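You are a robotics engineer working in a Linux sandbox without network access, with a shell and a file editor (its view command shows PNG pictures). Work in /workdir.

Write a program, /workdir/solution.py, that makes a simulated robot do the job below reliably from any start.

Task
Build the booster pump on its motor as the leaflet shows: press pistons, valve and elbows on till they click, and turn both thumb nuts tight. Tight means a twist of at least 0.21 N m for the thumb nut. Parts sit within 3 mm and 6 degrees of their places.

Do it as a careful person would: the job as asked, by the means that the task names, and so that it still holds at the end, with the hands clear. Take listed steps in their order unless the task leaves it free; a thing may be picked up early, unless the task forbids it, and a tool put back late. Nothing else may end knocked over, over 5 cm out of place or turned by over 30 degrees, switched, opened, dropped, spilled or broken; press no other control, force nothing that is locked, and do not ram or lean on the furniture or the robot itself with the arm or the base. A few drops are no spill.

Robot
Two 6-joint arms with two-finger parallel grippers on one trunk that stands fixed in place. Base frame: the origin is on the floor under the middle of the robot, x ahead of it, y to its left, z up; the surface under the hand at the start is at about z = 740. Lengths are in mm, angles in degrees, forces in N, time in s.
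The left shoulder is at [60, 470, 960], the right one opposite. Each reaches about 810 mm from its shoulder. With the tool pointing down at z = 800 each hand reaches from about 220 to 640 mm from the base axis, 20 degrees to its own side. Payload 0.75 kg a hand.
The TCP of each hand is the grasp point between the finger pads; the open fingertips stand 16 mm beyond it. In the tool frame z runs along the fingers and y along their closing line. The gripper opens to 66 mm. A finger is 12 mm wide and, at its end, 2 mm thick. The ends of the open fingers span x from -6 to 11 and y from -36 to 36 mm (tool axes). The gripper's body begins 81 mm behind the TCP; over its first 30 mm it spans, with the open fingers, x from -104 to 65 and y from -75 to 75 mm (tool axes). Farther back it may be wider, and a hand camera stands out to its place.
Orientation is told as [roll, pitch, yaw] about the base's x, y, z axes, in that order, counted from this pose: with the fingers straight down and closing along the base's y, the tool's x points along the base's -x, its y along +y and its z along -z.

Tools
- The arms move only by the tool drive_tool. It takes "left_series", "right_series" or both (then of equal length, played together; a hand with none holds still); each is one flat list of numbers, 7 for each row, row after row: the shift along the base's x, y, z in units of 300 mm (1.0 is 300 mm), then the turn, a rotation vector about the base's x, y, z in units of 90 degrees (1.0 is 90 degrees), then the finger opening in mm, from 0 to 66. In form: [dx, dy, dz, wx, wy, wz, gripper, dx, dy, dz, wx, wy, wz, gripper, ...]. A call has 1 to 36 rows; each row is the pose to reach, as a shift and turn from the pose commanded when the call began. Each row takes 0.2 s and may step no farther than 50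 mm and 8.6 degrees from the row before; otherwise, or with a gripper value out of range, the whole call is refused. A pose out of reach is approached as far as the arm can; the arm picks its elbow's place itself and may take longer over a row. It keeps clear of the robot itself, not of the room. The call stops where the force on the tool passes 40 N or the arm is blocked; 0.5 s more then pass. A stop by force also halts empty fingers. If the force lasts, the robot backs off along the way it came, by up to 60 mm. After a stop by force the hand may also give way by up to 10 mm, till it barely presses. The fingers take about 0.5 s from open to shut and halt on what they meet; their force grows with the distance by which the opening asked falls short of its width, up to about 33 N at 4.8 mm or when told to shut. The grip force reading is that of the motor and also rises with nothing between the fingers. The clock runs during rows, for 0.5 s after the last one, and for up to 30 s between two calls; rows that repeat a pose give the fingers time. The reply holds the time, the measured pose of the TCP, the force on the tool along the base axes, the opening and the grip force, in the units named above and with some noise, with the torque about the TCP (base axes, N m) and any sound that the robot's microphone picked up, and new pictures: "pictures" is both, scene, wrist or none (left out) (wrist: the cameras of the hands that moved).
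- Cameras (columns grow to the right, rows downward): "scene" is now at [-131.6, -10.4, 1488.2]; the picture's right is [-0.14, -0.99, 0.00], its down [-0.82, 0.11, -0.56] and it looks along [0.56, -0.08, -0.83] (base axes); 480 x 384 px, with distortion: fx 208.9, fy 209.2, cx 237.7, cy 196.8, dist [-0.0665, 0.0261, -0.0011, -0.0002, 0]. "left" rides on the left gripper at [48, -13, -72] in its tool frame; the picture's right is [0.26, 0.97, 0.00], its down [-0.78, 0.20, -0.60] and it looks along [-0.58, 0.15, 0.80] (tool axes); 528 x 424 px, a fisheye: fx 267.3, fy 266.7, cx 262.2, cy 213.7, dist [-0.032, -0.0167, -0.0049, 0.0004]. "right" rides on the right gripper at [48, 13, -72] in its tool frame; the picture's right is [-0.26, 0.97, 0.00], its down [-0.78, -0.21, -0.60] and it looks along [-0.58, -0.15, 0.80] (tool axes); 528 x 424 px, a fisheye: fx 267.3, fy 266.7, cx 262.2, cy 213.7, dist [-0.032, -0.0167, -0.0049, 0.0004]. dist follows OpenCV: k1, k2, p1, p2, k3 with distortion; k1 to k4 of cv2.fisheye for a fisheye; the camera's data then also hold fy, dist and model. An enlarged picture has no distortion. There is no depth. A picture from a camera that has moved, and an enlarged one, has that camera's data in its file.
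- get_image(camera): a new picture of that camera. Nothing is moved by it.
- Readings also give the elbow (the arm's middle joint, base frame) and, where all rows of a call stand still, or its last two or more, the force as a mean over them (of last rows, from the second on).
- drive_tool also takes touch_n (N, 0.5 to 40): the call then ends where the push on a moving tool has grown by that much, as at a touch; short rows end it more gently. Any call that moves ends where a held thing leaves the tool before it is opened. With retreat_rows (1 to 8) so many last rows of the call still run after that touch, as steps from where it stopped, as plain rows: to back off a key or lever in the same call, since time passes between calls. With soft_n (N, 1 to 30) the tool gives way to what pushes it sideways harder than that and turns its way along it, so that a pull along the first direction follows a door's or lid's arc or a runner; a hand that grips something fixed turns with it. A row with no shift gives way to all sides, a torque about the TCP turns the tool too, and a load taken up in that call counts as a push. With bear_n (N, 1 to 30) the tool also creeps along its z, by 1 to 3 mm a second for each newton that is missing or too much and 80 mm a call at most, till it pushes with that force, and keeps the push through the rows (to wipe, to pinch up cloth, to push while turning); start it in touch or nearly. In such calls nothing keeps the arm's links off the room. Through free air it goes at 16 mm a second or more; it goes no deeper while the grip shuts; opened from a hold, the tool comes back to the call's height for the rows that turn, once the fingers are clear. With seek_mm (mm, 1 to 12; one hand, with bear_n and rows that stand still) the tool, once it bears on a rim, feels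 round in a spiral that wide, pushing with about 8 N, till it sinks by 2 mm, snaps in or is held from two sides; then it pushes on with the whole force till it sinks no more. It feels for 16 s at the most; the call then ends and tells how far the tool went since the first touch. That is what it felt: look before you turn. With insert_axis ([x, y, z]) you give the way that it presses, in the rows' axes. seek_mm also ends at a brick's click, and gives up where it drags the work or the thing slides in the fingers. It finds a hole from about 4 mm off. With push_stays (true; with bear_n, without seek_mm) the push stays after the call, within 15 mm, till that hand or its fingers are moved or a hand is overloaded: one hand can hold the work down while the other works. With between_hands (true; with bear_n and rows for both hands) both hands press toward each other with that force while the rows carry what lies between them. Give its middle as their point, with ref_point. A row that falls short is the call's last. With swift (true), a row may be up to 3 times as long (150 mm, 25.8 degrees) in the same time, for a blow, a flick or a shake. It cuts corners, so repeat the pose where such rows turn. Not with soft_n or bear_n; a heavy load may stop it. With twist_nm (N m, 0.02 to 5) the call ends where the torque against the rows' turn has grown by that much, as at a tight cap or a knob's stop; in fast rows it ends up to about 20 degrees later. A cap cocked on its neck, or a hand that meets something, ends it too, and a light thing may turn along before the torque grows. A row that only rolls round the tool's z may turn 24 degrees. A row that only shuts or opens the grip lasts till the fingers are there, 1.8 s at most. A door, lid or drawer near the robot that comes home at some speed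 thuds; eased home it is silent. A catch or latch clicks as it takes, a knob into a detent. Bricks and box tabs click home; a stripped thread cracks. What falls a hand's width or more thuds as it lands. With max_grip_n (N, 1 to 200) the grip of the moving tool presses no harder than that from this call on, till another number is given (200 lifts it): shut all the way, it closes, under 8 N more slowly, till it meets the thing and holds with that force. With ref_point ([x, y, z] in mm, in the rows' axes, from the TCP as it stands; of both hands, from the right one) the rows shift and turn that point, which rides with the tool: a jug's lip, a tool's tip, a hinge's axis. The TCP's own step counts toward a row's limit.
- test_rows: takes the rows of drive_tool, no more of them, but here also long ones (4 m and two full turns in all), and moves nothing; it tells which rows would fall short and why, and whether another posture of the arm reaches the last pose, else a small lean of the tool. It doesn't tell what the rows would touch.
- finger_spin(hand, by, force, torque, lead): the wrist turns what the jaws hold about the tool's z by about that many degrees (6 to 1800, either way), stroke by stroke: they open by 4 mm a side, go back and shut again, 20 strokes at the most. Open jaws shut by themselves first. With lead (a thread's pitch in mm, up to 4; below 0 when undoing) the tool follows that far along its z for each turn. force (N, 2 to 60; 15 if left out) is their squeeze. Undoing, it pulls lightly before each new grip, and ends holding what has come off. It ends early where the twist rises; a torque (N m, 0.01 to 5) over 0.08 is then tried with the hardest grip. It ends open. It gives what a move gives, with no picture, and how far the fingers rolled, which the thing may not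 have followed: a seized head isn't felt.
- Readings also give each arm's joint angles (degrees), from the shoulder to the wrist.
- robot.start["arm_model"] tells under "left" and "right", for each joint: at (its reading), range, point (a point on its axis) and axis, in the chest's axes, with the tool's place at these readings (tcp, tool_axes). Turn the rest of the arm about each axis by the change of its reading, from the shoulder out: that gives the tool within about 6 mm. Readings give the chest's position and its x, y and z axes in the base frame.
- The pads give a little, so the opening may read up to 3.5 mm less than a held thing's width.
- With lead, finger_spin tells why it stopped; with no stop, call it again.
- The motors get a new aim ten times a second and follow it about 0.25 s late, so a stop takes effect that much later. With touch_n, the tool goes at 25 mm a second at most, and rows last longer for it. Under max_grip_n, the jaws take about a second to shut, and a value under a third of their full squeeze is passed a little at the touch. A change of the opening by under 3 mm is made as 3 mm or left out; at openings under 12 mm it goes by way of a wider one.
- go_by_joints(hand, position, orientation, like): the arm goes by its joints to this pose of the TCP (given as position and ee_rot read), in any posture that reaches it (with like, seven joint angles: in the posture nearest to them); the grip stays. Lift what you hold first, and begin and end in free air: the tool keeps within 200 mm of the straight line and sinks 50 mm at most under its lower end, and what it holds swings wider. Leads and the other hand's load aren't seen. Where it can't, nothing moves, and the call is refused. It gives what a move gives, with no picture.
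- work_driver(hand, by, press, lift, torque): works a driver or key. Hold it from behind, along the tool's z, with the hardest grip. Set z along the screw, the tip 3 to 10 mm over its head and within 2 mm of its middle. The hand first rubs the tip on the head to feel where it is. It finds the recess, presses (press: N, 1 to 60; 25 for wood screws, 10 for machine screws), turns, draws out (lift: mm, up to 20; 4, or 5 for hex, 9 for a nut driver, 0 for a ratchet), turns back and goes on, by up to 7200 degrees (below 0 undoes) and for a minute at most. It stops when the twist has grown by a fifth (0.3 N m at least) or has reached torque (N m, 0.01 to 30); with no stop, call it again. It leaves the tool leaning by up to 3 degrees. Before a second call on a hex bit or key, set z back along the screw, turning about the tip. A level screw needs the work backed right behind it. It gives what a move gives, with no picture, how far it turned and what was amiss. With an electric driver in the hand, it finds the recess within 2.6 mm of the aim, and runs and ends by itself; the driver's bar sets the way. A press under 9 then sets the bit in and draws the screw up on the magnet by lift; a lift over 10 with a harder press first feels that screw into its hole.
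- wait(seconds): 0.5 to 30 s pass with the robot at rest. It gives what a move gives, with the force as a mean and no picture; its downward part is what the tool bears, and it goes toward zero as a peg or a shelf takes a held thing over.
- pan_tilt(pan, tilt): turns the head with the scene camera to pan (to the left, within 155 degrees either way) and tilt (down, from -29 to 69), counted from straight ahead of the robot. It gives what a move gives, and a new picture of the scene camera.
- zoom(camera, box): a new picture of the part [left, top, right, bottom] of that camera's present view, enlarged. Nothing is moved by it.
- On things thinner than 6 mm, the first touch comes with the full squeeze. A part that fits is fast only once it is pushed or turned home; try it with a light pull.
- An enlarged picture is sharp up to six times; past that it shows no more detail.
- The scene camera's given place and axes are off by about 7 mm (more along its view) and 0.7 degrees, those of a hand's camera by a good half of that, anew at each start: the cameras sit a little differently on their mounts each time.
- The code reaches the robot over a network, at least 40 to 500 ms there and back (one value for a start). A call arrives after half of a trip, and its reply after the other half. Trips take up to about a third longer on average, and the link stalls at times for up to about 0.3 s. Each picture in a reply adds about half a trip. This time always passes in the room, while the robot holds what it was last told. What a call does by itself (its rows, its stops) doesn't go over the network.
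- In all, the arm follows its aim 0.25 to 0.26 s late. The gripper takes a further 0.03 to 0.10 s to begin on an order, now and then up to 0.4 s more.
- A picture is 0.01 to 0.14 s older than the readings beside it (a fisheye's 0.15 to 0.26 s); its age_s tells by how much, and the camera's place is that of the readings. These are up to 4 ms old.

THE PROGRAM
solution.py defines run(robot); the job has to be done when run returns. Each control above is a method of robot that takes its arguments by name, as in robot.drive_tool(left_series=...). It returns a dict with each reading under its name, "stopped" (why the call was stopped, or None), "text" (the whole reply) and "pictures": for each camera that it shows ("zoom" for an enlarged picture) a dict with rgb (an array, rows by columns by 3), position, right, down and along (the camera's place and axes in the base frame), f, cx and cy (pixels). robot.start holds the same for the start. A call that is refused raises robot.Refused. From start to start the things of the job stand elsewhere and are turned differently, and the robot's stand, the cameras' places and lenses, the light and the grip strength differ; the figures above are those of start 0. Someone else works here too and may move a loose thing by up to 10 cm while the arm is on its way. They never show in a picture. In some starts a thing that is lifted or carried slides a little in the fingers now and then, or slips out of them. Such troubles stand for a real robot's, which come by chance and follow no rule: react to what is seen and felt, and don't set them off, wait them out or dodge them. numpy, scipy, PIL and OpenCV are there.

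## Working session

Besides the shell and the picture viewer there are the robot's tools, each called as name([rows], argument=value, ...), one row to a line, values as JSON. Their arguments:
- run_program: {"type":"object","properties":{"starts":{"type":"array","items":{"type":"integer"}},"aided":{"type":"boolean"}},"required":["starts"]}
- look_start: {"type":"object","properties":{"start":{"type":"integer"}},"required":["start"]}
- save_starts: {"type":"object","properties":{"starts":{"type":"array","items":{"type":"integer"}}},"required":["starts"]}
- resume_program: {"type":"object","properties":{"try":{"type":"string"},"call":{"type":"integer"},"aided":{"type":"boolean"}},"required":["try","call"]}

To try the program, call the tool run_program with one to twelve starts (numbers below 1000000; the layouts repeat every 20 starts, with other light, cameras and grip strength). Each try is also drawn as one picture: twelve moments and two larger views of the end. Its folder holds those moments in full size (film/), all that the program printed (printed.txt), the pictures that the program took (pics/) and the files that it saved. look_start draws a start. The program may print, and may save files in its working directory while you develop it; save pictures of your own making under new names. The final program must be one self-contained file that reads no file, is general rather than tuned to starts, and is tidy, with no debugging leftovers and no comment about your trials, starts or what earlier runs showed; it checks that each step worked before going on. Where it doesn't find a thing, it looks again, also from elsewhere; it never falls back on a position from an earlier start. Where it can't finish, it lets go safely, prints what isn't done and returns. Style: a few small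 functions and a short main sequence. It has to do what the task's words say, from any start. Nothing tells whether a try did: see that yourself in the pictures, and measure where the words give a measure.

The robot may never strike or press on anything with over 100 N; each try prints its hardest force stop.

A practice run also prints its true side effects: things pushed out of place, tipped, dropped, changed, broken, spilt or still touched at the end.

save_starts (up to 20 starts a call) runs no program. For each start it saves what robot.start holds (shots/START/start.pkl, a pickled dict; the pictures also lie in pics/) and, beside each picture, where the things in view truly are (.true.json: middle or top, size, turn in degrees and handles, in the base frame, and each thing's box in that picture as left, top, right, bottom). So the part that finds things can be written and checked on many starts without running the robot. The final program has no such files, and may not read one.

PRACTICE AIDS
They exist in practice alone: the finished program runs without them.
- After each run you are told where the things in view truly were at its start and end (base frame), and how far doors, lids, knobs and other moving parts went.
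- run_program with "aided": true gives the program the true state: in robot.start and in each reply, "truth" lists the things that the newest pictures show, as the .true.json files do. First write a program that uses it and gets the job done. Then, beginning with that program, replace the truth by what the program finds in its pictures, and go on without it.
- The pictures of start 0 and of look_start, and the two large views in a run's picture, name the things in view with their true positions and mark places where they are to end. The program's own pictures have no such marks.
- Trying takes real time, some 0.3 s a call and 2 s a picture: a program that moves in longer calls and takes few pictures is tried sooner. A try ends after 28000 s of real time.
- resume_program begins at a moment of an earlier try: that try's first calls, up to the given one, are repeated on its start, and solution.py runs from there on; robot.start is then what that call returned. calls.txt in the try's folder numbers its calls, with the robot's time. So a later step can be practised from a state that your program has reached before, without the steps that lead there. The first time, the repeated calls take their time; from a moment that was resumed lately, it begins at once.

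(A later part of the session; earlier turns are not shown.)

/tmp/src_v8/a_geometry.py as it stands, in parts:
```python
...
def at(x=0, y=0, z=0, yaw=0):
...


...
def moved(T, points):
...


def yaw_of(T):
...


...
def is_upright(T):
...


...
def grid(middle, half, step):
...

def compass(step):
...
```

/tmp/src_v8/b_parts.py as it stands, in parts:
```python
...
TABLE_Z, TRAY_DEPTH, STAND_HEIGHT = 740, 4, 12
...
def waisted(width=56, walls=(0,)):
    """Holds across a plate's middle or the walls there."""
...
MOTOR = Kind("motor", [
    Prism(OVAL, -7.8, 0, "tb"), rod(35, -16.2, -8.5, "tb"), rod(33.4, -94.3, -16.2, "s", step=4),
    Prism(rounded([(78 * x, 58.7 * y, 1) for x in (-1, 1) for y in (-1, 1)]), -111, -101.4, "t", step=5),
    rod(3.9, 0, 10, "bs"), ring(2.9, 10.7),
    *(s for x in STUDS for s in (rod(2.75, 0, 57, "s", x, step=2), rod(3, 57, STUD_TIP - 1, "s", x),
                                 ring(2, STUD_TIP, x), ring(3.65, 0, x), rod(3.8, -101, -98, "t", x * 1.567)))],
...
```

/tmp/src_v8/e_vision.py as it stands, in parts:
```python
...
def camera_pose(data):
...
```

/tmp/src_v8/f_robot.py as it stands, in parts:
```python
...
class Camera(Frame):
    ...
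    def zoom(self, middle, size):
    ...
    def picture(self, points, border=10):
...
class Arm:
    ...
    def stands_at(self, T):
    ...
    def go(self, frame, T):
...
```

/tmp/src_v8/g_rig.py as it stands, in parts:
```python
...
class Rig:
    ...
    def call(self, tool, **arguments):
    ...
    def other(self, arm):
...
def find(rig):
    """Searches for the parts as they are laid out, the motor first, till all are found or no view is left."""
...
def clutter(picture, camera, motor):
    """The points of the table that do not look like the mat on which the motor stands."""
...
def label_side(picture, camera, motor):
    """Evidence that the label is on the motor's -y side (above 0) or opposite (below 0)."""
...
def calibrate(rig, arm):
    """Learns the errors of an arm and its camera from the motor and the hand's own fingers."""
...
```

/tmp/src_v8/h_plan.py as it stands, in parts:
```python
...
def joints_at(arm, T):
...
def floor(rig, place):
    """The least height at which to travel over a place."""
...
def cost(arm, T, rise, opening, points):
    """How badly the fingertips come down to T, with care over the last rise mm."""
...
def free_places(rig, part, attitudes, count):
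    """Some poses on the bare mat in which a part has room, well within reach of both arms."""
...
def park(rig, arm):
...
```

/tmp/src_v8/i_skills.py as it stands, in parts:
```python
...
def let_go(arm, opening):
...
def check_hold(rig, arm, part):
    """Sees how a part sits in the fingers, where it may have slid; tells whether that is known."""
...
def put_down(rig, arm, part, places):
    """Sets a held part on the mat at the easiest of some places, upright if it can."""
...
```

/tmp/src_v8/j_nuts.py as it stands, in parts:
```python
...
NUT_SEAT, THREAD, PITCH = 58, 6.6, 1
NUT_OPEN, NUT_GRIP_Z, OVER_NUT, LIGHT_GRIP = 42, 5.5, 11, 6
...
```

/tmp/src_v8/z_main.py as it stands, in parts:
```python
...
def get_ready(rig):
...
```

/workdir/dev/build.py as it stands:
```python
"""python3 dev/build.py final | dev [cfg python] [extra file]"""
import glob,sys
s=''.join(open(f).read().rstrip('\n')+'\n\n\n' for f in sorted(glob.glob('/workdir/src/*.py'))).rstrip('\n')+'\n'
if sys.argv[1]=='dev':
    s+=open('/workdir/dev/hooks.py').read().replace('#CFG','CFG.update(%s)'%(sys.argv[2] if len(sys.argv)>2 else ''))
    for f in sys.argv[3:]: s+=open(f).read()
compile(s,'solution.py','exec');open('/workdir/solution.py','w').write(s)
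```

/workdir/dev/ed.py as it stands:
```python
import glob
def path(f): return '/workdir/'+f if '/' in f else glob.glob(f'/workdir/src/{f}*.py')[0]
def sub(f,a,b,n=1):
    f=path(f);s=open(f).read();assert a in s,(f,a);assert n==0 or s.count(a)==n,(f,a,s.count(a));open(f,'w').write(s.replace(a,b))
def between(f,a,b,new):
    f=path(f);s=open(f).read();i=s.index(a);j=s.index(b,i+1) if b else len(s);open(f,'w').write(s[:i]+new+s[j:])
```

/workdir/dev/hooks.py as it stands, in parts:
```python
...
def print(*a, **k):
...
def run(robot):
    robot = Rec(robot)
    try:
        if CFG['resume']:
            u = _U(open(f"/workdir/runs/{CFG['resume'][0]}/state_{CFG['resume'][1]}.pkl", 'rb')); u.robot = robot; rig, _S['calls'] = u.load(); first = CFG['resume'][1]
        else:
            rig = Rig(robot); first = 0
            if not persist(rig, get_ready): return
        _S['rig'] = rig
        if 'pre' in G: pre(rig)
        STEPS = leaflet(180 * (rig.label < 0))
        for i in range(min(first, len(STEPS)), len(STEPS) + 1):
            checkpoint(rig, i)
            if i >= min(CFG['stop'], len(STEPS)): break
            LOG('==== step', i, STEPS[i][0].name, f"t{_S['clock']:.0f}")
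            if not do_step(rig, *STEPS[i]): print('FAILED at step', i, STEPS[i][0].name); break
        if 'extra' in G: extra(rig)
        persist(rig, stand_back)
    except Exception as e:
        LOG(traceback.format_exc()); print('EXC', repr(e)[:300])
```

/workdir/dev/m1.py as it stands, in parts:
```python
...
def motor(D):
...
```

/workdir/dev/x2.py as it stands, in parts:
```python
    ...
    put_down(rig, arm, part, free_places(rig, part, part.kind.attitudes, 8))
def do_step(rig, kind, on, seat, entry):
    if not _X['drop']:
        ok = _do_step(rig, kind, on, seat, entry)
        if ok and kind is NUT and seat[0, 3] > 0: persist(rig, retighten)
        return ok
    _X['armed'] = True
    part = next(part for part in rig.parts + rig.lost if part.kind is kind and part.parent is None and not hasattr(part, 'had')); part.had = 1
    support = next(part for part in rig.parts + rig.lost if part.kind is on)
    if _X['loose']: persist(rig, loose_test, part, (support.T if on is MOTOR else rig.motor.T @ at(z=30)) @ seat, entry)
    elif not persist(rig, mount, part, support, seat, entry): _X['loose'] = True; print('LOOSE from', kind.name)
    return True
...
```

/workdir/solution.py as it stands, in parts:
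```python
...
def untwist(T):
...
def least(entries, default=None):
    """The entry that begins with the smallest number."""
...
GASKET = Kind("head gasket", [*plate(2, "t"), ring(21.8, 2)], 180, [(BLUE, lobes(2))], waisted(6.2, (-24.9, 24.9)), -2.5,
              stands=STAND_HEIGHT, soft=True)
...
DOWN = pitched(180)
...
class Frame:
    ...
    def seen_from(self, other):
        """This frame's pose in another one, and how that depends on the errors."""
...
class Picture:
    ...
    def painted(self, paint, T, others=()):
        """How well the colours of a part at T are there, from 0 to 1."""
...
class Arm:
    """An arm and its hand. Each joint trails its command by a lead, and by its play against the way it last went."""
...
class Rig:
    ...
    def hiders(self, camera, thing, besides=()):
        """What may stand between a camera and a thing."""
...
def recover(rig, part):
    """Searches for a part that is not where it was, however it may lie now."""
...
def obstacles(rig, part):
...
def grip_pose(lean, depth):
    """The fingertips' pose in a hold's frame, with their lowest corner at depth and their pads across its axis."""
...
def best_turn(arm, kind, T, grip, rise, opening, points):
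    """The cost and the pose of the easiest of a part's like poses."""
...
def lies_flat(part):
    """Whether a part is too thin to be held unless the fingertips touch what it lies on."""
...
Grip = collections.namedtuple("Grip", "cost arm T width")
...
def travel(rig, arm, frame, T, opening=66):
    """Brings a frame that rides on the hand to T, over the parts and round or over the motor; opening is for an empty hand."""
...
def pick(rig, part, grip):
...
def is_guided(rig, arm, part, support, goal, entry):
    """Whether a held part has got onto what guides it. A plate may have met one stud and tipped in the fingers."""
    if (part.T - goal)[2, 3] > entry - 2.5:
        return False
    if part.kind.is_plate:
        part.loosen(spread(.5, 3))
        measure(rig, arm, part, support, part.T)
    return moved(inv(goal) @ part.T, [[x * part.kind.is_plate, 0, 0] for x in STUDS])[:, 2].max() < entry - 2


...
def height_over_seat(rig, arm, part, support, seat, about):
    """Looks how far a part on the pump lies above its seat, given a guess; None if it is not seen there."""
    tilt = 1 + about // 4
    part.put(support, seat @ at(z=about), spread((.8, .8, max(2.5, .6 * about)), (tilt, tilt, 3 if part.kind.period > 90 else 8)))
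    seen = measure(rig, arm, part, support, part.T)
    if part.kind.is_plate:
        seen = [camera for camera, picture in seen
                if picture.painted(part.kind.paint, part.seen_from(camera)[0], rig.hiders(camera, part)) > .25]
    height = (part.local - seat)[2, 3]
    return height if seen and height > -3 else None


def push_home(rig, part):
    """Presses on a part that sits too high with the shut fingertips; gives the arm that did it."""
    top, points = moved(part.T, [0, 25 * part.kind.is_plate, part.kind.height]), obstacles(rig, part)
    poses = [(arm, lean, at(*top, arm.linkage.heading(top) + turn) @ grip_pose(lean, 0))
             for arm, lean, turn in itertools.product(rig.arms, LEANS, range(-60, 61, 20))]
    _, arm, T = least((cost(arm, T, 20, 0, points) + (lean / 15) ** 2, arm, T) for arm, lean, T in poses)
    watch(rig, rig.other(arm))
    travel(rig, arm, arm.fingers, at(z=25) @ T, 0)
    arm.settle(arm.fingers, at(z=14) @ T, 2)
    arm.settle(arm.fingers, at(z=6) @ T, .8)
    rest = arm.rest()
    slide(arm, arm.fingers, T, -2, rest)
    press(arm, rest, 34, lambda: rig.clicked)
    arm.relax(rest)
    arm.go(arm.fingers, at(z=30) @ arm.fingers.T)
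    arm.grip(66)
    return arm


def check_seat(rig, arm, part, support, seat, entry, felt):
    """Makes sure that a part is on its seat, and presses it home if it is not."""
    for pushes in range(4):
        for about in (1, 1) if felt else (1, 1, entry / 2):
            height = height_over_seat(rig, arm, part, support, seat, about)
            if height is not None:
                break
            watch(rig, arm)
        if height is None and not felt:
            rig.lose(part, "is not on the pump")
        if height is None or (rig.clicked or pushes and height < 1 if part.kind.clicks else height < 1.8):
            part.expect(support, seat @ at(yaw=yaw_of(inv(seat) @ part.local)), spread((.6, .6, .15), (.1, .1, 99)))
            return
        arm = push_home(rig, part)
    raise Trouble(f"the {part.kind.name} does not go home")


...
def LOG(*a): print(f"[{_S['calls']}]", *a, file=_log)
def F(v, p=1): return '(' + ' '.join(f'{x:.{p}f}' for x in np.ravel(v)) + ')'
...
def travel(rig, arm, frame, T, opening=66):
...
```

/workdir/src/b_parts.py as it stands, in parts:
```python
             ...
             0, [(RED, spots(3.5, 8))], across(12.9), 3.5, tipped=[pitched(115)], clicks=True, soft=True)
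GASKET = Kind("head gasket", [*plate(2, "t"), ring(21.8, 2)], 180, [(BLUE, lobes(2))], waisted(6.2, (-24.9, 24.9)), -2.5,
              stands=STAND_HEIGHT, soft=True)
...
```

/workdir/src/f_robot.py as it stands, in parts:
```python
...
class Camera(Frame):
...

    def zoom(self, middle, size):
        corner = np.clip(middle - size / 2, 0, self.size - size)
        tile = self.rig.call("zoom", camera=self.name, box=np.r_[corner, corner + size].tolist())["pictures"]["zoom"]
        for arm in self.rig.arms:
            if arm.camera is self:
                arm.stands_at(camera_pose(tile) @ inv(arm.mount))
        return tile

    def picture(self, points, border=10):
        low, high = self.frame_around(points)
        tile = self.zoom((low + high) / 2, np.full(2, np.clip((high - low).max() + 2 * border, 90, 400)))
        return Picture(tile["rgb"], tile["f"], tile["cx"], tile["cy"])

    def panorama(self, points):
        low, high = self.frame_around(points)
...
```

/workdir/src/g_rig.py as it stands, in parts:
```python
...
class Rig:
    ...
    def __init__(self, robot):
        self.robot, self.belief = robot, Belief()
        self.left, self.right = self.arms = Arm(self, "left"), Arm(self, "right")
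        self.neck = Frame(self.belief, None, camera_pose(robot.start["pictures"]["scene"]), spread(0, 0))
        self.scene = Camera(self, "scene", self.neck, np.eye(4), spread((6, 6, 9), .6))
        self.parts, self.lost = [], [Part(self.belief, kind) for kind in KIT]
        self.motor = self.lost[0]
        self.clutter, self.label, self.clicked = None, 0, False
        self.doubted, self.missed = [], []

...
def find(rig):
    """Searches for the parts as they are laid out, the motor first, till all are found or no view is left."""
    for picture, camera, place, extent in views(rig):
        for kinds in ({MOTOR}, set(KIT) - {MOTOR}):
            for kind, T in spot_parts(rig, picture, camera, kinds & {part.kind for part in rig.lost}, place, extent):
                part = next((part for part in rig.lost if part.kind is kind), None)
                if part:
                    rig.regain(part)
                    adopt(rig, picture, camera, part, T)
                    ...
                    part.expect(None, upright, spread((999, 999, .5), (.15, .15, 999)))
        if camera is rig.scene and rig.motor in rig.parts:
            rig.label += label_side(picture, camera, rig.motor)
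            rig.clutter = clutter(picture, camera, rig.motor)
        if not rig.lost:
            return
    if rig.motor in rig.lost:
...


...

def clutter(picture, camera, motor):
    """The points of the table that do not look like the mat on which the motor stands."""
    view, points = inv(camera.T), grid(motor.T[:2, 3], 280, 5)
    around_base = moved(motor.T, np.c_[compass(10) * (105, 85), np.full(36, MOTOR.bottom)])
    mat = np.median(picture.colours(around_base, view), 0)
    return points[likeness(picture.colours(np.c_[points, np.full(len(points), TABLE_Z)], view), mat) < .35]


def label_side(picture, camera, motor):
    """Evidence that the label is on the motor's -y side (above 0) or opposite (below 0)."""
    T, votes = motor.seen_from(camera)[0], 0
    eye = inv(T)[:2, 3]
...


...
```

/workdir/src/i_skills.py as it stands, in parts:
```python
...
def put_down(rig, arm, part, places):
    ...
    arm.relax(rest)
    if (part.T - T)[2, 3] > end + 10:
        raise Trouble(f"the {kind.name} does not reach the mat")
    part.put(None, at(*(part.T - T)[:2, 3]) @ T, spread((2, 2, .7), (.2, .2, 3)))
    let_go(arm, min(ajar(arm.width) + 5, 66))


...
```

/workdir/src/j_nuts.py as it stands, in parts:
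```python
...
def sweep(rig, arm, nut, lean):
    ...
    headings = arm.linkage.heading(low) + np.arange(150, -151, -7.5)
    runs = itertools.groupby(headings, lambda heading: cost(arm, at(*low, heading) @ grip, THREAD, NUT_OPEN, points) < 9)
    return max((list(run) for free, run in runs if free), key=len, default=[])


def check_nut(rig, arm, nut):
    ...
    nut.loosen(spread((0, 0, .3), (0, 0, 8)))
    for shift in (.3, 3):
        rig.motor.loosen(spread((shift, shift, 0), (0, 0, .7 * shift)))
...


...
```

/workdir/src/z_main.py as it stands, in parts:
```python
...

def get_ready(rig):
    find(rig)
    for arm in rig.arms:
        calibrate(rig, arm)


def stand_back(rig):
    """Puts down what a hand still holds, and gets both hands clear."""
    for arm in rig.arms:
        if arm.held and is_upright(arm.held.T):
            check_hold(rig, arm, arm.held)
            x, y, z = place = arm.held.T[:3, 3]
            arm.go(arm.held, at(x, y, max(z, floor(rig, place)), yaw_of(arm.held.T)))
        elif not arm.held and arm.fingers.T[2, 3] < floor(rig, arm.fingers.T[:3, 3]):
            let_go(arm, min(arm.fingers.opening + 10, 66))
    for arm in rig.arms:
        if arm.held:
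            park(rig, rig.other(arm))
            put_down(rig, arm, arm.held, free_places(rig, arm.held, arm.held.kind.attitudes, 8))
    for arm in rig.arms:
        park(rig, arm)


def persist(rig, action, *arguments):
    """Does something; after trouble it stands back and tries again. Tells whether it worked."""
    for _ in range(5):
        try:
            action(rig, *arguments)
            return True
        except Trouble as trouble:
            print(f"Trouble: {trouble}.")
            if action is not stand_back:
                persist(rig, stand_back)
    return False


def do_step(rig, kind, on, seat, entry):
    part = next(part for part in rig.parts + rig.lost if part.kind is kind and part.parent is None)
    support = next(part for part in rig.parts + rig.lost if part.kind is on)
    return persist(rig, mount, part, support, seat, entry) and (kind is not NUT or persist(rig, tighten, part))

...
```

```bash
cd /workdir && cp -r src /tmp/src_v8b && (dev/py p1.py "thumb" 1 4 5 6 10 12 15 16 17 19 > /tmp/p_before.txt 2>&1; cat /tmp/p_before.txt) && cat > /tmp/e.py <<'E'
from ed import *
# pictures while swaying
between('f','    def zoom(self','    def picture(self','''    def zoom(self, middle, size):
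        """An enlarged picture. It is older than the readings beside it, so it is taken again while the hand still sways."""
        corner = np.clip(middle - size / 2, 0, self.size - size)
        for _ in range(4):
            before = self.T
            tile = self.rig.call("zoom", camera=self.name, box=np.r_[corner, corner + size].tolist())["pictures"]["zoom"]
            for arm in self.rig.arms:
                if arm.camera is self:
                    arm.stands_at(camera_pose(tile) @ inv(arm.mount))
            if norm((self.T - before)[:3, 3]) < 1.9:
                break
        return tile

''')
sub('j','for shift in (.3, 3):','for shift in (.3, 1, 3):')
sub('j','''    runs = itertools.groupby(headings, lambda heading: cost(arm, at(*low, heading) @ grip, THREAD, NUT_OPEN, points) < 9)
''','''
    def is_free(heading):
        T = at(*low, heading) @ grip
        return cost(arm, T, THREAD, NUT_OPEN, points) < 9 and joints_at(arm, at(z=THREAD + OVER_NUT) @ T)[2] > 38

    runs = itertools.groupby(headings, is_free)
''')
# clutter
between('g','def clutter(','def label_side','''def clutter(picture, camera, motor):
    """The points of the table that do not look like the mat on which the motor stands."""
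    view, points = inv(camera.T), grid(motor.T[:2, 3], 280, 5)
    around_base = moved(motor.T, np.c_[compass(10) * (105, 85), np.full(36, MOTOR.bottom)])
    colours = picture.colours(np.c_[points, np.full(len(points), TABLE_Z)], view)
    ratios = np.log((np.maximum(colours, 0) + 8) / (np.median(picture.colours(around_base, view), 0) + 8))
    return points[(np.ptp(ratios, axis=1) > .16) | (abs(ratios.mean(1)) > .8)]


''')
sub('g','''        if camera is rig.scene and rig.motor in rig.parts:
            rig.label += label_side(picture, camera, rig.motor)
            rig.clutter = clutter(picture, camera, rig.motor)
''','''        if camera is rig.scene:
            rig.overview = picture
            rig.label += label_side(picture, camera, rig.motor) if rig.motor in rig.parts else 0
''')
sub('g','self.clutter, self.label, self.clicked = None, 0, False','self.overview, self.clutter, self.label, self.clicked = None, None, 0, False')
sub('i','''    if (part.T - T)[2, 3] > end + 10:
''','''    if (part.T - T)[2, 3] > end + 10:
        rig.clutter = np.vstack([rig.clutter, T[:2, 3]])
''')
between('z','def get_ready','def do_step','''def get_ready(rig):
    find(rig)
    for arm in rig.arms:
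        calibrate(rig, arm)
    rig.clutter = clutter(rig.overview, rig.scene, rig.motor)


def attempt(action, *arguments):
    """Does something; tells whether it went without trouble."""
    try:
        action(*arguments)
        return True
    except Trouble as trouble:
        print(f"Trouble: {trouble}.")
        return False


def withdraw(rig, arm):
    """Lifts a hand clear of its work: with what it holds level, or else with its fingers opened a little."""
    if arm.held and is_upright(arm.held.T):
        check_hold(rig, arm, arm.held)
        x, y, z = place = arm.held.T[:3, 3]
        arm.go(arm.held, at(x, y, max(z, floor(rig, place)), yaw_of(arm.held.T)))
    elif not arm.held and arm.fingers.T[2, 3] < floor(rig, arm.fingers.T[:3, 3]) - 7:
        let_go(arm, min(arm.fingers.opening + 10, 66))


def set_aside(rig, arm):
    if arm.held:
        park(rig, rig.other(arm))
        put_down(rig, arm, arm.held, free_places(rig, arm.held, arm.held.kind.attitudes, 8))


def stand_back(rig):
    """Gets both hands empty and clear. One that is hindered tries again after the other has gone."""
    for _ in range(4):
        if all([attempt(action, rig, arm) for action in (withdraw, set_aside, park) for arm in rig.arms]):
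            return


def persist(rig, action, *arguments):
    """Does something; after trouble it stands back and tries again. Tells whether it worked."""
    for _ in range(5):
        if attempt(action, rig, *arguments):
            return True
        stand_back(rig)
    return False


''')
sub('z','    persist(rig, stand_back)\n','    stand_back(rig)\n')
sub('dev/hooks.py','persist(rig, stand_back)','stand_back(rig)')
sub('b','waisted(6.2, (-24.9, 24.9)), -2.5,','waisted(6.2, (-24.9, 24.9)), -5.5,')
E
dev/py /tmp/e.py && dev/py p1.py "thumb" 1 4 5 6 10 12 15 16 17 19
```

```text
 1 th:r20[l120/30] th:r20[l300/0] 6s
 4 th:r10[r165/10] th:r25[r120/35] 4s
 5 th:r25[r120/35] th:r45[l105/35] 3s
 6 th:r25[r120/35] th:r25[r105/30] 3s
10 th:r25[r120/35] th:r5[r300/0] 5s
12 th:r10[r150/10] th:r30[r105/40] 3s
15 th:r45[r75/45] th:r20[r135/35] 2s
16 th:r20[r135/30] th:r35[l120/45] 3s
17 th:r5[r300/0] th:r15[r135/25] 4s
19 th:r15[r150/25] th:r10[r300/0] 4s
 1 th:r20[l120/35] th:r20[l300/0] 6s
 4 th:r10[r150/10] th:r25[r120/40] 4s
 5 th:r25[r120/40] th:r45[l105/40] 3s
 6 th:r25[r120/40] th:r25[r105/35] 3s
10 th:r25[r105/30] th:r5[r300/0] 5s
12 th:r10[r150/15] th:r30[r105/45] 3s
15 th:r45[r75/50] th:r20[r120/30] 2s
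16 th:r20[r120/25] th:r35[l105/40] 3s
17 th:r5[r300/0] th:r15[r120/20] 4s
19 th:r15[r135/25] th:r10[r195/5] 4s
```

```bash
cd /workdir && for r in 040_start63 040_start66 040_start72 040_start79 041_start86 041_start95; do echo "== $r"; awk '/-- measure/{buf=""} /  fit /{ if ($0 ~ /housing|diaphragm|valve plate|gasket|pump head/) { s=$0; sub(/.* sh /,"",s); split(s,a," "); n=$5; if (n=="drive"||n=="valve"||n=="head"||n=="pump") n=$6; buf=buf " " substr($4,1,1) substr(n,1,3) ":" a[1] } } /paint/{buf=buf " P" $3} /SEAT (drive|diaph|valve plate|head|pump)/{print buf, "=>", $(NF-3)}' runs/$r/log.txt | tr '\n' ';'; echo; done
```

```text
== 040_start63
 lhou:0.91 rhou:0.91 P0.59 P0.91 => 0.5; ldia:0.66 rdia:0.67 P0.86 P0.91 => 0.2; lpla:0.91 rpla:0.86 P0.82 P0.82 => 0.8; lgas:0.94 rgas:0.95 P0.54 P0.65 => 1.0; rhea:0.73 lhea:0.85 P0.80 P0.00 => 1.1;
== 040_start66
 lhou:0.87 rhou:0.97 P0.48 P0.96 => 0.4; ldia:0.73 rdia:0.67 P0.76 P0.96 => 0.1; lpla:0.93 rpla:0.95 P0.86 P0.96 => 0.8;
== 040_start72
 rhou:0.90 lhou:0.93 P0.67 P0.35 => 0.7; ldia:0.71 rdia:0.71 P0.54 P0.81 => 0.2; rpla:0.92 lpla:0.89 P0.80 P0.79 => 0.9; rgas:0.93 lgas:0.93 P0.85 P0.56 => 1.3; rhea:0.77 lhea:0.89 P0.80 P0.90 => 1.4;
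== 040_start79
 rhou:0.89 lhou:0.88 P0.99 P0.48 => 0.4; rdia:0.72 ldia:0.62 P0.87 P0.82 => 0.6; rpla:0.94 lpla:0.88 P1.00 P0.99 => 0.8; rgas:0.95 lgas:0.91 P0.89 P0.70 => 1.0; rhea:0.85 lhea:0.74 P0.65 P0.80 => 1.4;
== 041_start86
 lhou:0.84 rhou:0.96 P0.41 P0.95 => 0.5; ldia:0.67 rdia:0.72 P0.81 P0.99 => 0.1; lpla:0.94 rpla:0.97 P0.83 P0.90 => 0.8; lgas:0.86 rgas:0.96 P0.56 P0.83 => 1.2; lhea:0.77 rhea:0.86 P0.89 P0.78 => 1.3;
== 041_start95
 rhou:0.87 lhou:0.91 P0.83 P0.37 => 0.5; ldia:0.69 rdia:0.69 P0.63 P0.93 => 0.2; rpla:0.93 lpla:0.94 P0.87 P0.88 => 0.7; rgas:0.65 lgas:0.55 P0.13 P0.62 => -1.3; rgas:0.69 lgas:0.56 P0.13 P0.55 => -1.3; rhea:0.79 lhea:0.87 P0.74 P0.99 => 3.4; rhea:0.77 lhea:0.76 P0.84 P0.94 => 3.2; rhea:0.80 lhea:0.80 P0.78 P0.94 => 3.2; rhea:0.76 lhea:0.78 P0.79 P0.93 => 3.2; rhea:0.83 lhea:0.83 P0.64 P0.87 => 3.2; rhea:0.85 lhea:0.77 P0.00 P0.92 => 3.7; rhea:0.82 lhea:0.81 P0.82 P0.94 => 3.0; rhea:0.52 lhea:0.63 P0.00 P0.91 => 1.3;
```

```bash
cd /workdir && cat > /tmp/e.py <<'E'
from ed import *
between('i','    if part.kind.is_plate:\n        seen = [','def push_home','''    height = (part.local - seat)[2, 3]
    if part.kind.is_plate:
        paints = [picture.painted(part.kind.paint, part.seen_from(camera)[0], rig.hiders(camera, part)) for camera, picture in seen]
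        return height if height > -.8 and min(filter(None, paints), default=0) > .2 else None
    return height if seen and height > -3 else None


''')
sub('i','''    """Looks how far a part on the pump lies above its seat, given a guess; None if it is not seen there."""''','''    """Looks how far a part on the pump lies above its seat, given a guess; None if it is not seen there.

    All plates have the same outline, so their colour must be right too, in each view that shows it.
    """''')
sub('i','else height < 1.8)','else height < 2.3)')
E
dev/py /tmp/e.py
cat > dev/x3.py <<'E'

# ---- gasket grip experiment
_X = dict(force=200, place=None)
_grip = Arm.grip
def grip_(arm, opening, force=200): return _grip(arm, opening, _X['force'] if opening == 0 else force)
Arm.grip = grip_
def cycle(rig, part, lean):
    if part in rig.lost: recover(rig, part)
    points = obstacles(rig, part); flat = lies_flat(part); rnd = _X['rnd']
    places = free_places(rig, part, [np.eye(4)], 2)
    grips = [Grip(h.cost * .3 + rnd.uniform(0, 1), arm, h.frame @ grip_pose(lean, 0 if flat else GASKET.grip_z), h.width) for h in GASKET.holds for arm in rig.arms]
    tot = [(g.cost + best_turn(g.arm, GASKET, part.T, g.T, 40, 18, points)[0], g) for g in grips]
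    tot = sorted([t for t in tot if t[0] < np.inf], key=lambda t: t[0])[:5]
    c, g = least(((c + min(best_turn(g.arm, GASKET, p, g.T, 30, 16, points)[0] for p in places), g) for c, g in tot), (np.inf, None))
    if c == np.inf: LOG('RES none', lean); return
    turned = best_turn(g.arm, GASKET, part.T, g.T, 40, 18, points)[1]; head = yaw_of(g.T @ DOWN); g = g._replace(T=inv(part.T) @ turned @ g.T); arm = g.arm
    tag = f"RES {'flat' if flat else 'stand'} {arm.side[0]} lean {lean} head {head:.0f} f {_X['force']}"; res = []
    park(rig, rig.other(arm))
    try:
        pick(rig, part, g); first = part.local.copy()
        def note():
            ok = check_hold(rig, arm, part); res.append(f"{arm.fingers.opening}{'' if ok else '?'}{F(untwist(inv(first) @ part.local)[2:], 0)}")
        note()
        _, T = least(best_turn(arm, GASKET, p, inv(part.local), 30, 13, points) for p in places)
        travel(rig, arm, part, at(z=200) @ T)
        for d in ((0, 30 if arm is rig.left else -30, 10), (0, 0, -15), (0, 0, -30)): arm.go(part, at(*d) @ at(z=200) @ T)
        rig.call('wait', seconds=3); note()
        put_down(rig, arm, part, [T])
    except Trouble as t:
        LOG(tag, *res, 'TROUBLE', t); stand_back(rig); return
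    LOG(tag, *res)
def extra(rig):
    part = next(p for p in rig.parts if p.kind is GASKET); _X['rnd'] = rnd = np.random.default_rng(int(rig.motor.T[0, 3])); t0 = time.time()
    plan = [(45, 200), (40, 200), (30, 200)] + [(l, f) for l in (30, 30, 40, 30, 15, 30, 30) for f in rnd.permutation([200, 14, 7]).tolist()]
    for lean, _X['force'] in plan:
        if time.time() - t0 > 1500: break
        if lean > 30 and _X['force'] == 200 and part.strayed and plan.index((lean, 200)) < 2 and _X.get('n', 0) < 2: _X['n'] = 2; continue
        attempt(cycle, rig, part, lean)
E
python3 dev/build.py dev "stop=0" dev/x3.py && cat > /tmp/t.py <<'E'
import re
src=open('/workdir/solution.py').read()
import os;os.chdir('/tmp');g={'__name__':'s'};exec(compile(src,'s','exec'),g);print('ok')
E
python3 /tmp/t.py
```

```text
ok
```

```bash
cd /workdir && python3 - <<'E'
s=open('dev/x3.py').read()
s=s[:s.index('    plan = [')]+'''    for lean in (45, 40, 30, 15):
        if not part.strayed: attempt(cycle, rig, part, lean)
    for lean, _X['force'] in [(l, f) for l in (30, 30, 40, 30, 15, 30, 30) for f in rnd.permutation([200, 14, 7]).tolist()]:
        if time.time() - t0 > 1400: break
        attempt(cycle, rig, part, lean)
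'''
open('dev/x3.py','w').write(s)
E
python3 dev/build.py dev "stop=0" dev/x3.py && python3 /tmp/t.py
```

```text
ok
```

run_program(starts=[106,115,112,104], aided=true)

```text
start 106: the program ran to its end; ended at 1080 s after 811 calls; force stops 0; side effects: none; picture: runs/042_start106/film.png
truly, at the start (base frame, mm): pump motor middle [512.0, -40.0, 832.0], turned -44.0 degrees; cam bearing middle [494.0, -260.0, 750.0], turned 1.0 degrees; wobble plate middle [632.0, -296.0, 752.0], turned 1.0 degrees; drive housing middle [479.0, 332.0, 754.0], turned 2.0 degrees; diaphragm middle [483.0, 228.0, 756.0], turned 2.0 degrees; valve plate middle [604.0, 337.0, 754.0], turned 2.0 degrees; head gasket middle [608.0, 233.0, 753.0], turned 2.0 degrees; pump head middle [601.0, -223.0, 762.0], turned 1.0 degrees; piston middle [443.0, -209.0, 749.0], turned -89.0 degrees; piston middle [444.0, -261.0, 749.0], turned -89.0 degrees; piston middle [444.0, -313.0, 749.0], turned -89.0 degrees; piston middle [445.0, -365.0, 749.0], turned -89.0 degrees; outlet valve middle [493.0, -208.0, 750.0], turned -89.0 degrees; thumb nut middle [494.0, -312.0, 751.0], turned 91.0 degrees; pump elbow middle [557.0, -302.0, 761.0], turned -89.0 degrees; thumb nut middle [495.0, -364.0, 751.0], turned 91.0 degrees
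truly, at the end (base frame, mm): pump motor middle [512.0, -40.0, 832.0], turned -44.0 degrees; cam bearing middle [494.0, -260.0, 750.0], turned 1.0 degrees; wobble plate middle [632.0, -296.0, 752.0], turned 1.0 degrees; drive housing middle [478.0, 333.0, 754.0], turned 2.0 degrees; diaphragm middle [482.0, 229.0, 756.0], turned 2.0 degrees; valve plate middle [604.0, 337.0, 754.0], turned 2.0 degrees; head gasket middle [575.0, 60.0, 741.0], turned -30.0 degrees; pump head middle [601.0, -223.0, 762.0], turned 1.0 degrees; piston middle [443.0, -209.0, 749.0], turned -89.0 degrees; piston middle [444.0, -261.0, 749.0], turned -89.0 degrees; piston middle [444.0, -313.0, 749.0], turned -89.0 degrees; piston middle [445.0, -365.0, 749.0], turned -89.0 degrees; outlet valve middle [493.0, -208.0, 750.0], turned -89.0 degrees; thumb nut middle [494.0, -312.0, 751.0], turned 91.0 degrees; pump elbow middle [557.0, -302.0, 761.0], turned -89.0 degrees; thumb nut middle [495.0, -364.0, 751.0], turned 91.0 degrees

start 115: the program ran to its end; ended at 1005 s after 1057 calls; force stops 0; side effects: bp gasket on the floor; picture: runs/042_start115/film.png
truly, at the start (base frame, mm): pump motor middle [541.0, -32.0, 832.0], turned -151.0 degrees; cam bearing middle [511.0, -304.0, 750.0], turned 4.0 degrees; wobble plate middle [651.0, -333.0, 752.0], turned 4.0 degrees; drive housing middle [489.0, 296.0, 754.0], turned -6.0 degrees; diaphragm middle [477.0, 193.0, 756.0], turned -6.0 degrees; valve plate middle [614.0, 282.0, 754.0], turned -6.0 degrees; head gasket middle [602.0, 178.0, 753.0], turned -6.0 degrees; pump head middle [617.0, -261.0, 762.0], turned 4.0 degrees; piston middle [458.0, -255.0, 749.0], turned -86.0 degrees; piston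 middle [461.0, -307.0, 749.0], turned -86.0 degrees; piston middle [465.0, -359.0, 749.0], turned -86.0 degrees; piston middle [468.0, -411.0, 749.0], turned -86.0 degrees; outlet valve middle [508.0, -252.0, 750.0], turned -86.0 degrees; thumb nut middle [515.0, -355.0, 751.0], turned 94.0 degrees; pump elbow middle [577.0, -342.0, 761.0], turned -86.0 degrees; thumb nut middle [518.0, -407.0, 751.0], turned 94.0 degrees
truly, at the end (base frame, mm): pump motor middle [541.0, -32.0, 832.0], turned -151.0 degrees; cam bearing middle [511.0, -304.0, 750.0], turned 4.0 degrees; wobble plate middle [651.0, -333.0, 752.0], turned 4.0 degrees; drive housing middle [488.0, 297.0, 754.0], turned -7.0 degrees; diaphragm middle [476.0, 193.0, 756.0], turned -7.0 degrees; valve plate middle [613.0, 282.0, 754.0], turned -7.0 degrees; head gasket middle [382.0, 120.0, 1.0], turned -82.0 degrees; pump head middle [617.0, -261.0, 762.0], turned 4.0 degrees; piston middle [458.0, -255.0, 749.0], turned -86.0 degrees; piston middle [461.0, -307.0, 749.0], turned -86.0 degrees; piston middle [465.0, -359.0, 749.0], turned -86.0 degrees; piston middle [468.0, -411.0, 749.0], turned -86.0 degrees; outlet valve middle [508.0, -252.0, 750.0], turned -86.0 degrees; thumb nut middle [515.0, -355.0, 751.0], turned 94.0 degrees; pump elbow middle [577.0, -342.0, 761.0], turned -86.0 degrees; thumb nut middle [518.0, -407.0, 751.0], turned 94.0 degrees
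Trouble: there is no place to put the head gasket down.
Trouble: there is no place to put the head gasket down.
Trouble: there is no place to put the head gasket down.
Trouble: there is no place to put the head gasket down.
Trouble: there is no place to put the head gasket down.
Trouble: there is no place to put the head gasket down.
Trouble: there is no place to put the head gasket down.
Trouble: there is no place to put the head gasket down.
Trouble: the head gasket is not to be seen.
Trouble: the head gasket is not to be seen.
Trouble: the head gasket is not to be seen.
Trouble: the head gasket is not to be seen.
Trouble: the head gasket is not to be seen.
Trouble: the head gasket is not to be seen.
Trouble: the head gasket is not to be seen.
Trouble: the head gasket is not to be seen.
Trouble: the head gasket is not to be seen.
Trouble: the head gasket is not to be seen.
Trouble: the head gasket is not to be seen.
Trouble: the head gasket is not to be seen.
Trouble: the head gasket slipped out of the fingers.

start 112: the program ran to its end; ended at 1352 s after 782 calls; force stops 0; side effects: none; picture: runs/042_start112/film.png
truly, at the start (base frame, mm): pump motor middle [519.0, -68.0, 832.0], turned 20.0 degrees; cam bearing middle [467.0, -259.0, 750.0], turned -2.0 degrees; wobble plate middle [603.0, -303.0, 752.0], turned -2.0 degrees; drive housing middle [434.0, 341.0, 754.0], turned -2.0 degrees; diaphragm middle [430.0, 237.0, 756.0], turned -2.0 degrees; valve plate middle [560.0, 336.0, 754.0], turned -2.0 degrees; head gasket middle [556.0, 232.0, 753.0], turned -2.0 degrees; pump head middle [577.0, -228.0, 762.0], turned -2.0 degrees; piston middle [419.0, -205.0, 749.0], turned -92.0 degrees; piston middle [417.0, -257.0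, 749.0], turned -92.0 degrees; piston middle [415.0, -309.0, 749.0], turned -92.0 degrees; piston middle [413.0, -361.0, 749.0], turned -92.0 degrees; outlet valve middle [469.0, -207.0, 750.0], turned -92.0 degrees; thumb nut middle [465.0, -311.0, 751.0], turned 88.0 degrees; pump elbow middle [528.0, -305.0, 761.0], turned -92.0 degrees; thumb nut middle [463.0, -363.0, 751.0], turned 88.0 degrees
truly, at the end (base frame, mm):

start 104: the program ran to its end; ended at 1291 s after 877 calls; force stops 0; side effects: none; picture: runs/042_start104/film.png
truly, at the start (base frame, mm): pump motor middle [478.0, -48.0, 832.0], turned 93.0 degrees; cam bearing middle [459.0, -257.0, 750.0], turned 0.0 degrees; wobble plate middle [597.0, -295.0, 752.0], turned 0.0 degrees; drive housing middle [429.0, 317.0, 754.0], turned 1.0 degrees; diaphragm middle [430.0, 213.0, 756.0], turned 1.0 degrees; valve plate middle [555.0, 319.0, 754.0], turned 1.0 degrees; head gasket middle [556.0, 215.0, 753.0], turned 1.0 degrees; pump head middle [567.0, -221.0, 762.0], turned 0.0 degrees; piston middle [409.0, -205.0, 749.0], turned -90.0 degrees; piston middle [409.0, -257.0, 749.0], turned -90.0 degrees; piston middle [409.0, -309.0, 749.0], turned -90.0 degrees; piston middle [409.0, -361.0, 749.0], turned -90.0 degrees; outlet valve middle [459.0, -205.0, 750.0], turned -90.0 degrees; thumb nut middle [459.0, -309.0, 751.0], turned 90.0 degrees; pump elbow middle [522.0, -300.0, 761.0], turned -90.0 degrees; thumb nut middle [459.0, -361.0, 751.0], turned 90.0 degrees
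truly, at the end (base frame, mm): pump motor middle [478.0, -48.0, 832.0], turned 93.0 degrees; cam bearing middle [459.0, -257.0, 750.0], turned 0.0 degrees; wobble plate middle [597.0, -295.0, 752.0], turned 0.0 degrees; drive housing middle [430.0, 317.0, 754.0], turned 1.0 degrees; diaphragm middle [431.0, 213.0, 756.0], turned 1.0 degrees; valve plate middle [556.0, 318.0, 754.0], turned 1.0 degrees; head gasket middle [570.0, 86.0, 741.0], turned -91.0 degrees; pump head middle [567.0, -221.0, 762.0], turned 0.0 degrees; piston middle [409.0, -205.0, 749.0], turned -90.0 degrees; piston middle [409.0, -257.0, 749.0], turned -90.0 degrees; piston middle [409.0, -309.0, 749.0], turned -90.0 degrees; piston middle [409.0, -361.0, 749.0], turned -90.0 degrees; outlet valve middle [459.0, -205.0, 750.0], turned -90.0 degrees; thumb nut middle [459.0, -309.0, 751.0], turned 90.0 degrees; pump elbow middle [522.0, -300.0, 761.0], turned -90.0 degrees; thumb nut middle [459.0, -361.0, 751.0], turned 90.0 degrees
```

```bash
cd /workdir; for r in 106 115 112 104; do echo "== $r"; grep -E "RES " runs/042_start$r/log.txt | sed -E 's/RES //; s/the head gasket //' | cut -c1-135; done
```

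```text
== 106
[65] stand l lean 45 head 14 f 200 5.3(0 1 0 -0) 5.3(0 1 0 0)
[106] flat l lean 30 head 7 f 14 4.6(1 2 1 -7) 4.6(1 2 1 -7)
[146] flat l lean 30 head 7 f 7 4.8(-0 -1 -3 -5) 4.8(-1 1 -0 -5)
[186] flat l lean 30 head -7 f 200 4.1(0 0 3 5) 3.9(1 -1 0 7)
[228] flat l lean 30 head 7 f 7 4.8(-1 -0 -1 -6) 4.8(-1 0 0 -6)
[270] flat l lean 30 head 0 f 14 4.6(-1 0 -0 -11) 4.6(-1 1 1 -12)
[316] flat l lean 30 head 14 f 200 4.6(0 0 -0 1) 4.4(-0 1 1 2)
[356] flat l lean 40 head -7 f 200 4.1(-0 0 -0 4) 4.1(-0 -0 -1 5)
[398] flat l lean 40 head -7 f 7 4.8(1 -1 -0 5) 4.8(0 -1 -0 5)
[444] flat l lean 40 head 0 f 14 4.4(-1 2 2 13) 4.4(-0 1 -0 14)
[481] flat l lean 30 head 0 f 14 4.4(-0 0 -0 -13) 4.4(-0 1 0 -13)
[520] flat l lean 30 head 14 f 200 4.1(1 -0 -0 -1) 4.1(1 -0 -0 -1)
[559] flat l lean 30 head 14 f 7 4.8(0 -0 -1 -0) 4.8(0 0 -0 -0)
[559] none 15
[559] none 15
[559] none 15
[597] flat l lean 30 head 0 f 200 4.8(1 -1 -0 0) 4.8(2 -1 0 -0)
[641] flat l lean 30 head 0 f 14 4.4(1 0 -1 -12) 4.4(1 0 -0 -13)
[682] flat l lean 30 head 21 f 7 4.6(-0 -0 -1 6) 4.6(-0 0 -1 6)
[723] flat l lean 30 head 7 f 7 4.8(0 0 -0 -4) 4.8(0 1 1 -4)
[765] flat l lean 30 head 21 f 14 5.3(0 -1 -1 0) 5.3(0 -1 -1 1)
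[807] flat l lean 30 head -7 f 200 4.1(-0 1 2 5) 4.1(0 -0 -0 6)
== 115
[67] stand l lean 45 head 7 f 200 5.7(0 -1 -0 -1) 5.7(1 -1 -0 -1)
[107] flat r lean 30 head 0 f 14 4.6(3 -1 0 -16) 4.6(2 -0 -0 -16)
[146] flat r lean 30 head 14 f 200 4.2(1 0 -1 -0) 4.2(-1 3 -2 -0)
[185] flat r lean 30 head 21 f 7 4.9(2 -0 -1 5) 4.9(2 -0 -1 6)
[226] flat r lean 30 head 14 f 200 4.2(1 -0 -0 -0) 4.2(2 0 -0 -1)
[270] flat r lean 30 head 21 f 14 4.6(1 -0 -1 4) 4.6(1 -0 -0 5)
[310] flat r lean 30 head 14 f 7 4.6(0 -0 -0 -0) 4.6(1 0 -0 -0)
[330] flat r lean 40 head 0 f 200 4.2(1 -0 -0 12) TROUBLE slipped out of the fingers
[371] flat l lean 40 head -21 f 14 5.7(1 0 3 -2) 4.6(7 28 3 -2) TROUBLE there is no place to put down
[386] flat l lean 40 head -21 f 7 TROUBLE is not where it was
== 112
[66] stand l lean 45 head 21 f 200 6.3(1 -1 -0 1) 6.3(0 -1 -0 0)
[106] flat r lean 30 head 0 f 200 4.2(-2 -1 -14 -6) 4.2(-1 -2 -0 -15)
[147] flat l lean 30 head 14 f 7 4.6(0 -0 -0 -0) 4.6(-0 -0 -0 -0)
[190] flat r lean 30 head -7 f 14 4.4?(0 0 0 -0) 4.4?(0 0 0 -0)
[195] flat r lean 30 head 0 f 7 TROUBLE is not where it was
[229] flat r lean 30 head 14 f 14 TROUBLE is not between the fingers
[269] flat r lean 30 head 0 f 200 4.2(-0 1 -0 15) 4.2(-0 1 0 15)
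[306] flat r lean 40 head -7 f 7 5.5(-3 2 -2 14) 5.2(-2 1 -1 16)
[324] flat r lean 40 head 0 f 14 TROUBLE is not between the fingers
[363] flat r lean 40 head -7 f 200 4.2(0 1 -0 10) 4.2(-0 0 -1 10)
[380] flat r lean 30 head 14 f 14 TROUBLE is not between the fingers
[413] flat r lean 30 head -7 f 7 4.6(-0 1 -0 7) 4.6(-0 1 -0 7) TROUBLE slipped out of the fingers
[448] flat r lean 30 head 21 f 200 TROUBLE is not between the fingers
[487] flat l lean 15 head -14 f 7 4.8(0 -0 -0 0) 4.8(0 -0 0 1)
[523] flat l lean 15 head -7 f 14 5.5(0 -1 -0 2) 5.5(0 -1 -1 2)
[559] flat l lean 15 head 7 f 200 4.2(-0 -0 -0 -7) 4.2(-0 0 -0 -8)
[577] flat r lean 30 head -14 f 200 TROUBLE is not between the fingers
[617] flat l lean 30 head -14 f 14 4.4(-0 0 -0 0) 4.4(-0 0 -0 1)
[652] flat l lean 30 head -14 f 7 4.6(-0 -0 -0 -2) 4.6(-0 0 -0 1)
[677] flat r lean 30 head -14 f 7 5.5(0 1 0 -13) TROUBLE slipped out of the fingers
[732] flat l lean 30 head 14 f 14 5.2(-0 -1 0 -1) 5.2(-0 -1 0 -1)
[777] flat r lean 30 head -21 f 200 4.2(2 -0 -0 -5) 4.2(1 2 -2 -6)
== 104
[65] stand l lean 45 head 21 f 200 5.9(1 2 -0 -2) 5.9(0 2 -0 -3)
[105] flat l lean 30 head -7 f 200 4.1(1 -1 -3 5) 4.1(2 0 -1 6)
[142] flat l lean 30 head 7 f 7 4.9(-0 -0 0 -5) 4.9(-0 -1 -0 -5)
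[180] flat l lean 30 head 0 f 14 5.1(1 1 0 0) 5.1(1 1 -0 -0)
[218] flat l lean 30 head -7 f 14 4.6(-0 -0 0 3) 4.6(-1 1 -0 4)
[253] flat l lean 30 head 0 f 200 4.3(1 0 -0 1) 4.3(1 0 0 2)
[288] flat l lean 30 head 7 f 7 4.6(1 0 1 -5) 4.6(1 -0 0 -6)
[328] flat l lean 40 head -14 f 14 4.3(0 0 0 1) 4.3(0 1 0 1)
[372] flat r lean 40 head -21 f 7 4.9(-0 -0 -1 -2) 4.9(0 0 -0 -3)
[390] flat r lean 40 head -21 f 200 TROUBLE slipped out of the fingers
[426] flat r lean 30 head 14 f 7 4.6(3 -0 0 -0) TROUBLE the right arm was stopped
[487] flat r lean 30 head 14 f 200 4.1(1 -0 -0 -0) 3.8(1 0 -0 -1)
[529] flat r lean 30 head 14 f 14 4.6(-0 0 -0 1) 4.6(-0 1 1 2)
[569] flat l lean 15 head -14 f 7 4.6(0 -0 0 0) 4.6(0 -0 1 -0)
[608] flat l lean 15 head -21 f 200 4.1(-0 -0 -1 -5) 4.1(-0 -0 -0 -5)
[646] flat l lean 15 head -7 f 14 4.3(1 -1 0 -3) 4.3(0 -1 1 7)
[681] flat l lean 30 head 21 f 7 4.6(0 -0 -0 3) 4.6(0 -1 0 3)
[718] flat l lean 30 head 21 f 14 4.3(1 1 -1 3) 4.3(1 -0 -0 4)
[755] flat l lean 30 head 21 f 200 4.1(5 -1 -0 5) 4.1(4 -0 -0 5)
[793] flat l lean 30 head 7 f 200 4.1(1 0 0 -6) 4.1(0 0 -0 -7)
[837] flat l lean 30 head -7 f 7 4.6(0 0 -0 7) 4.6(0 0 -0 8)
[873] flat l lean 30 head 7 f 14 5.1(1 1 1 -1) 5.1(2 1 0 -2)
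```

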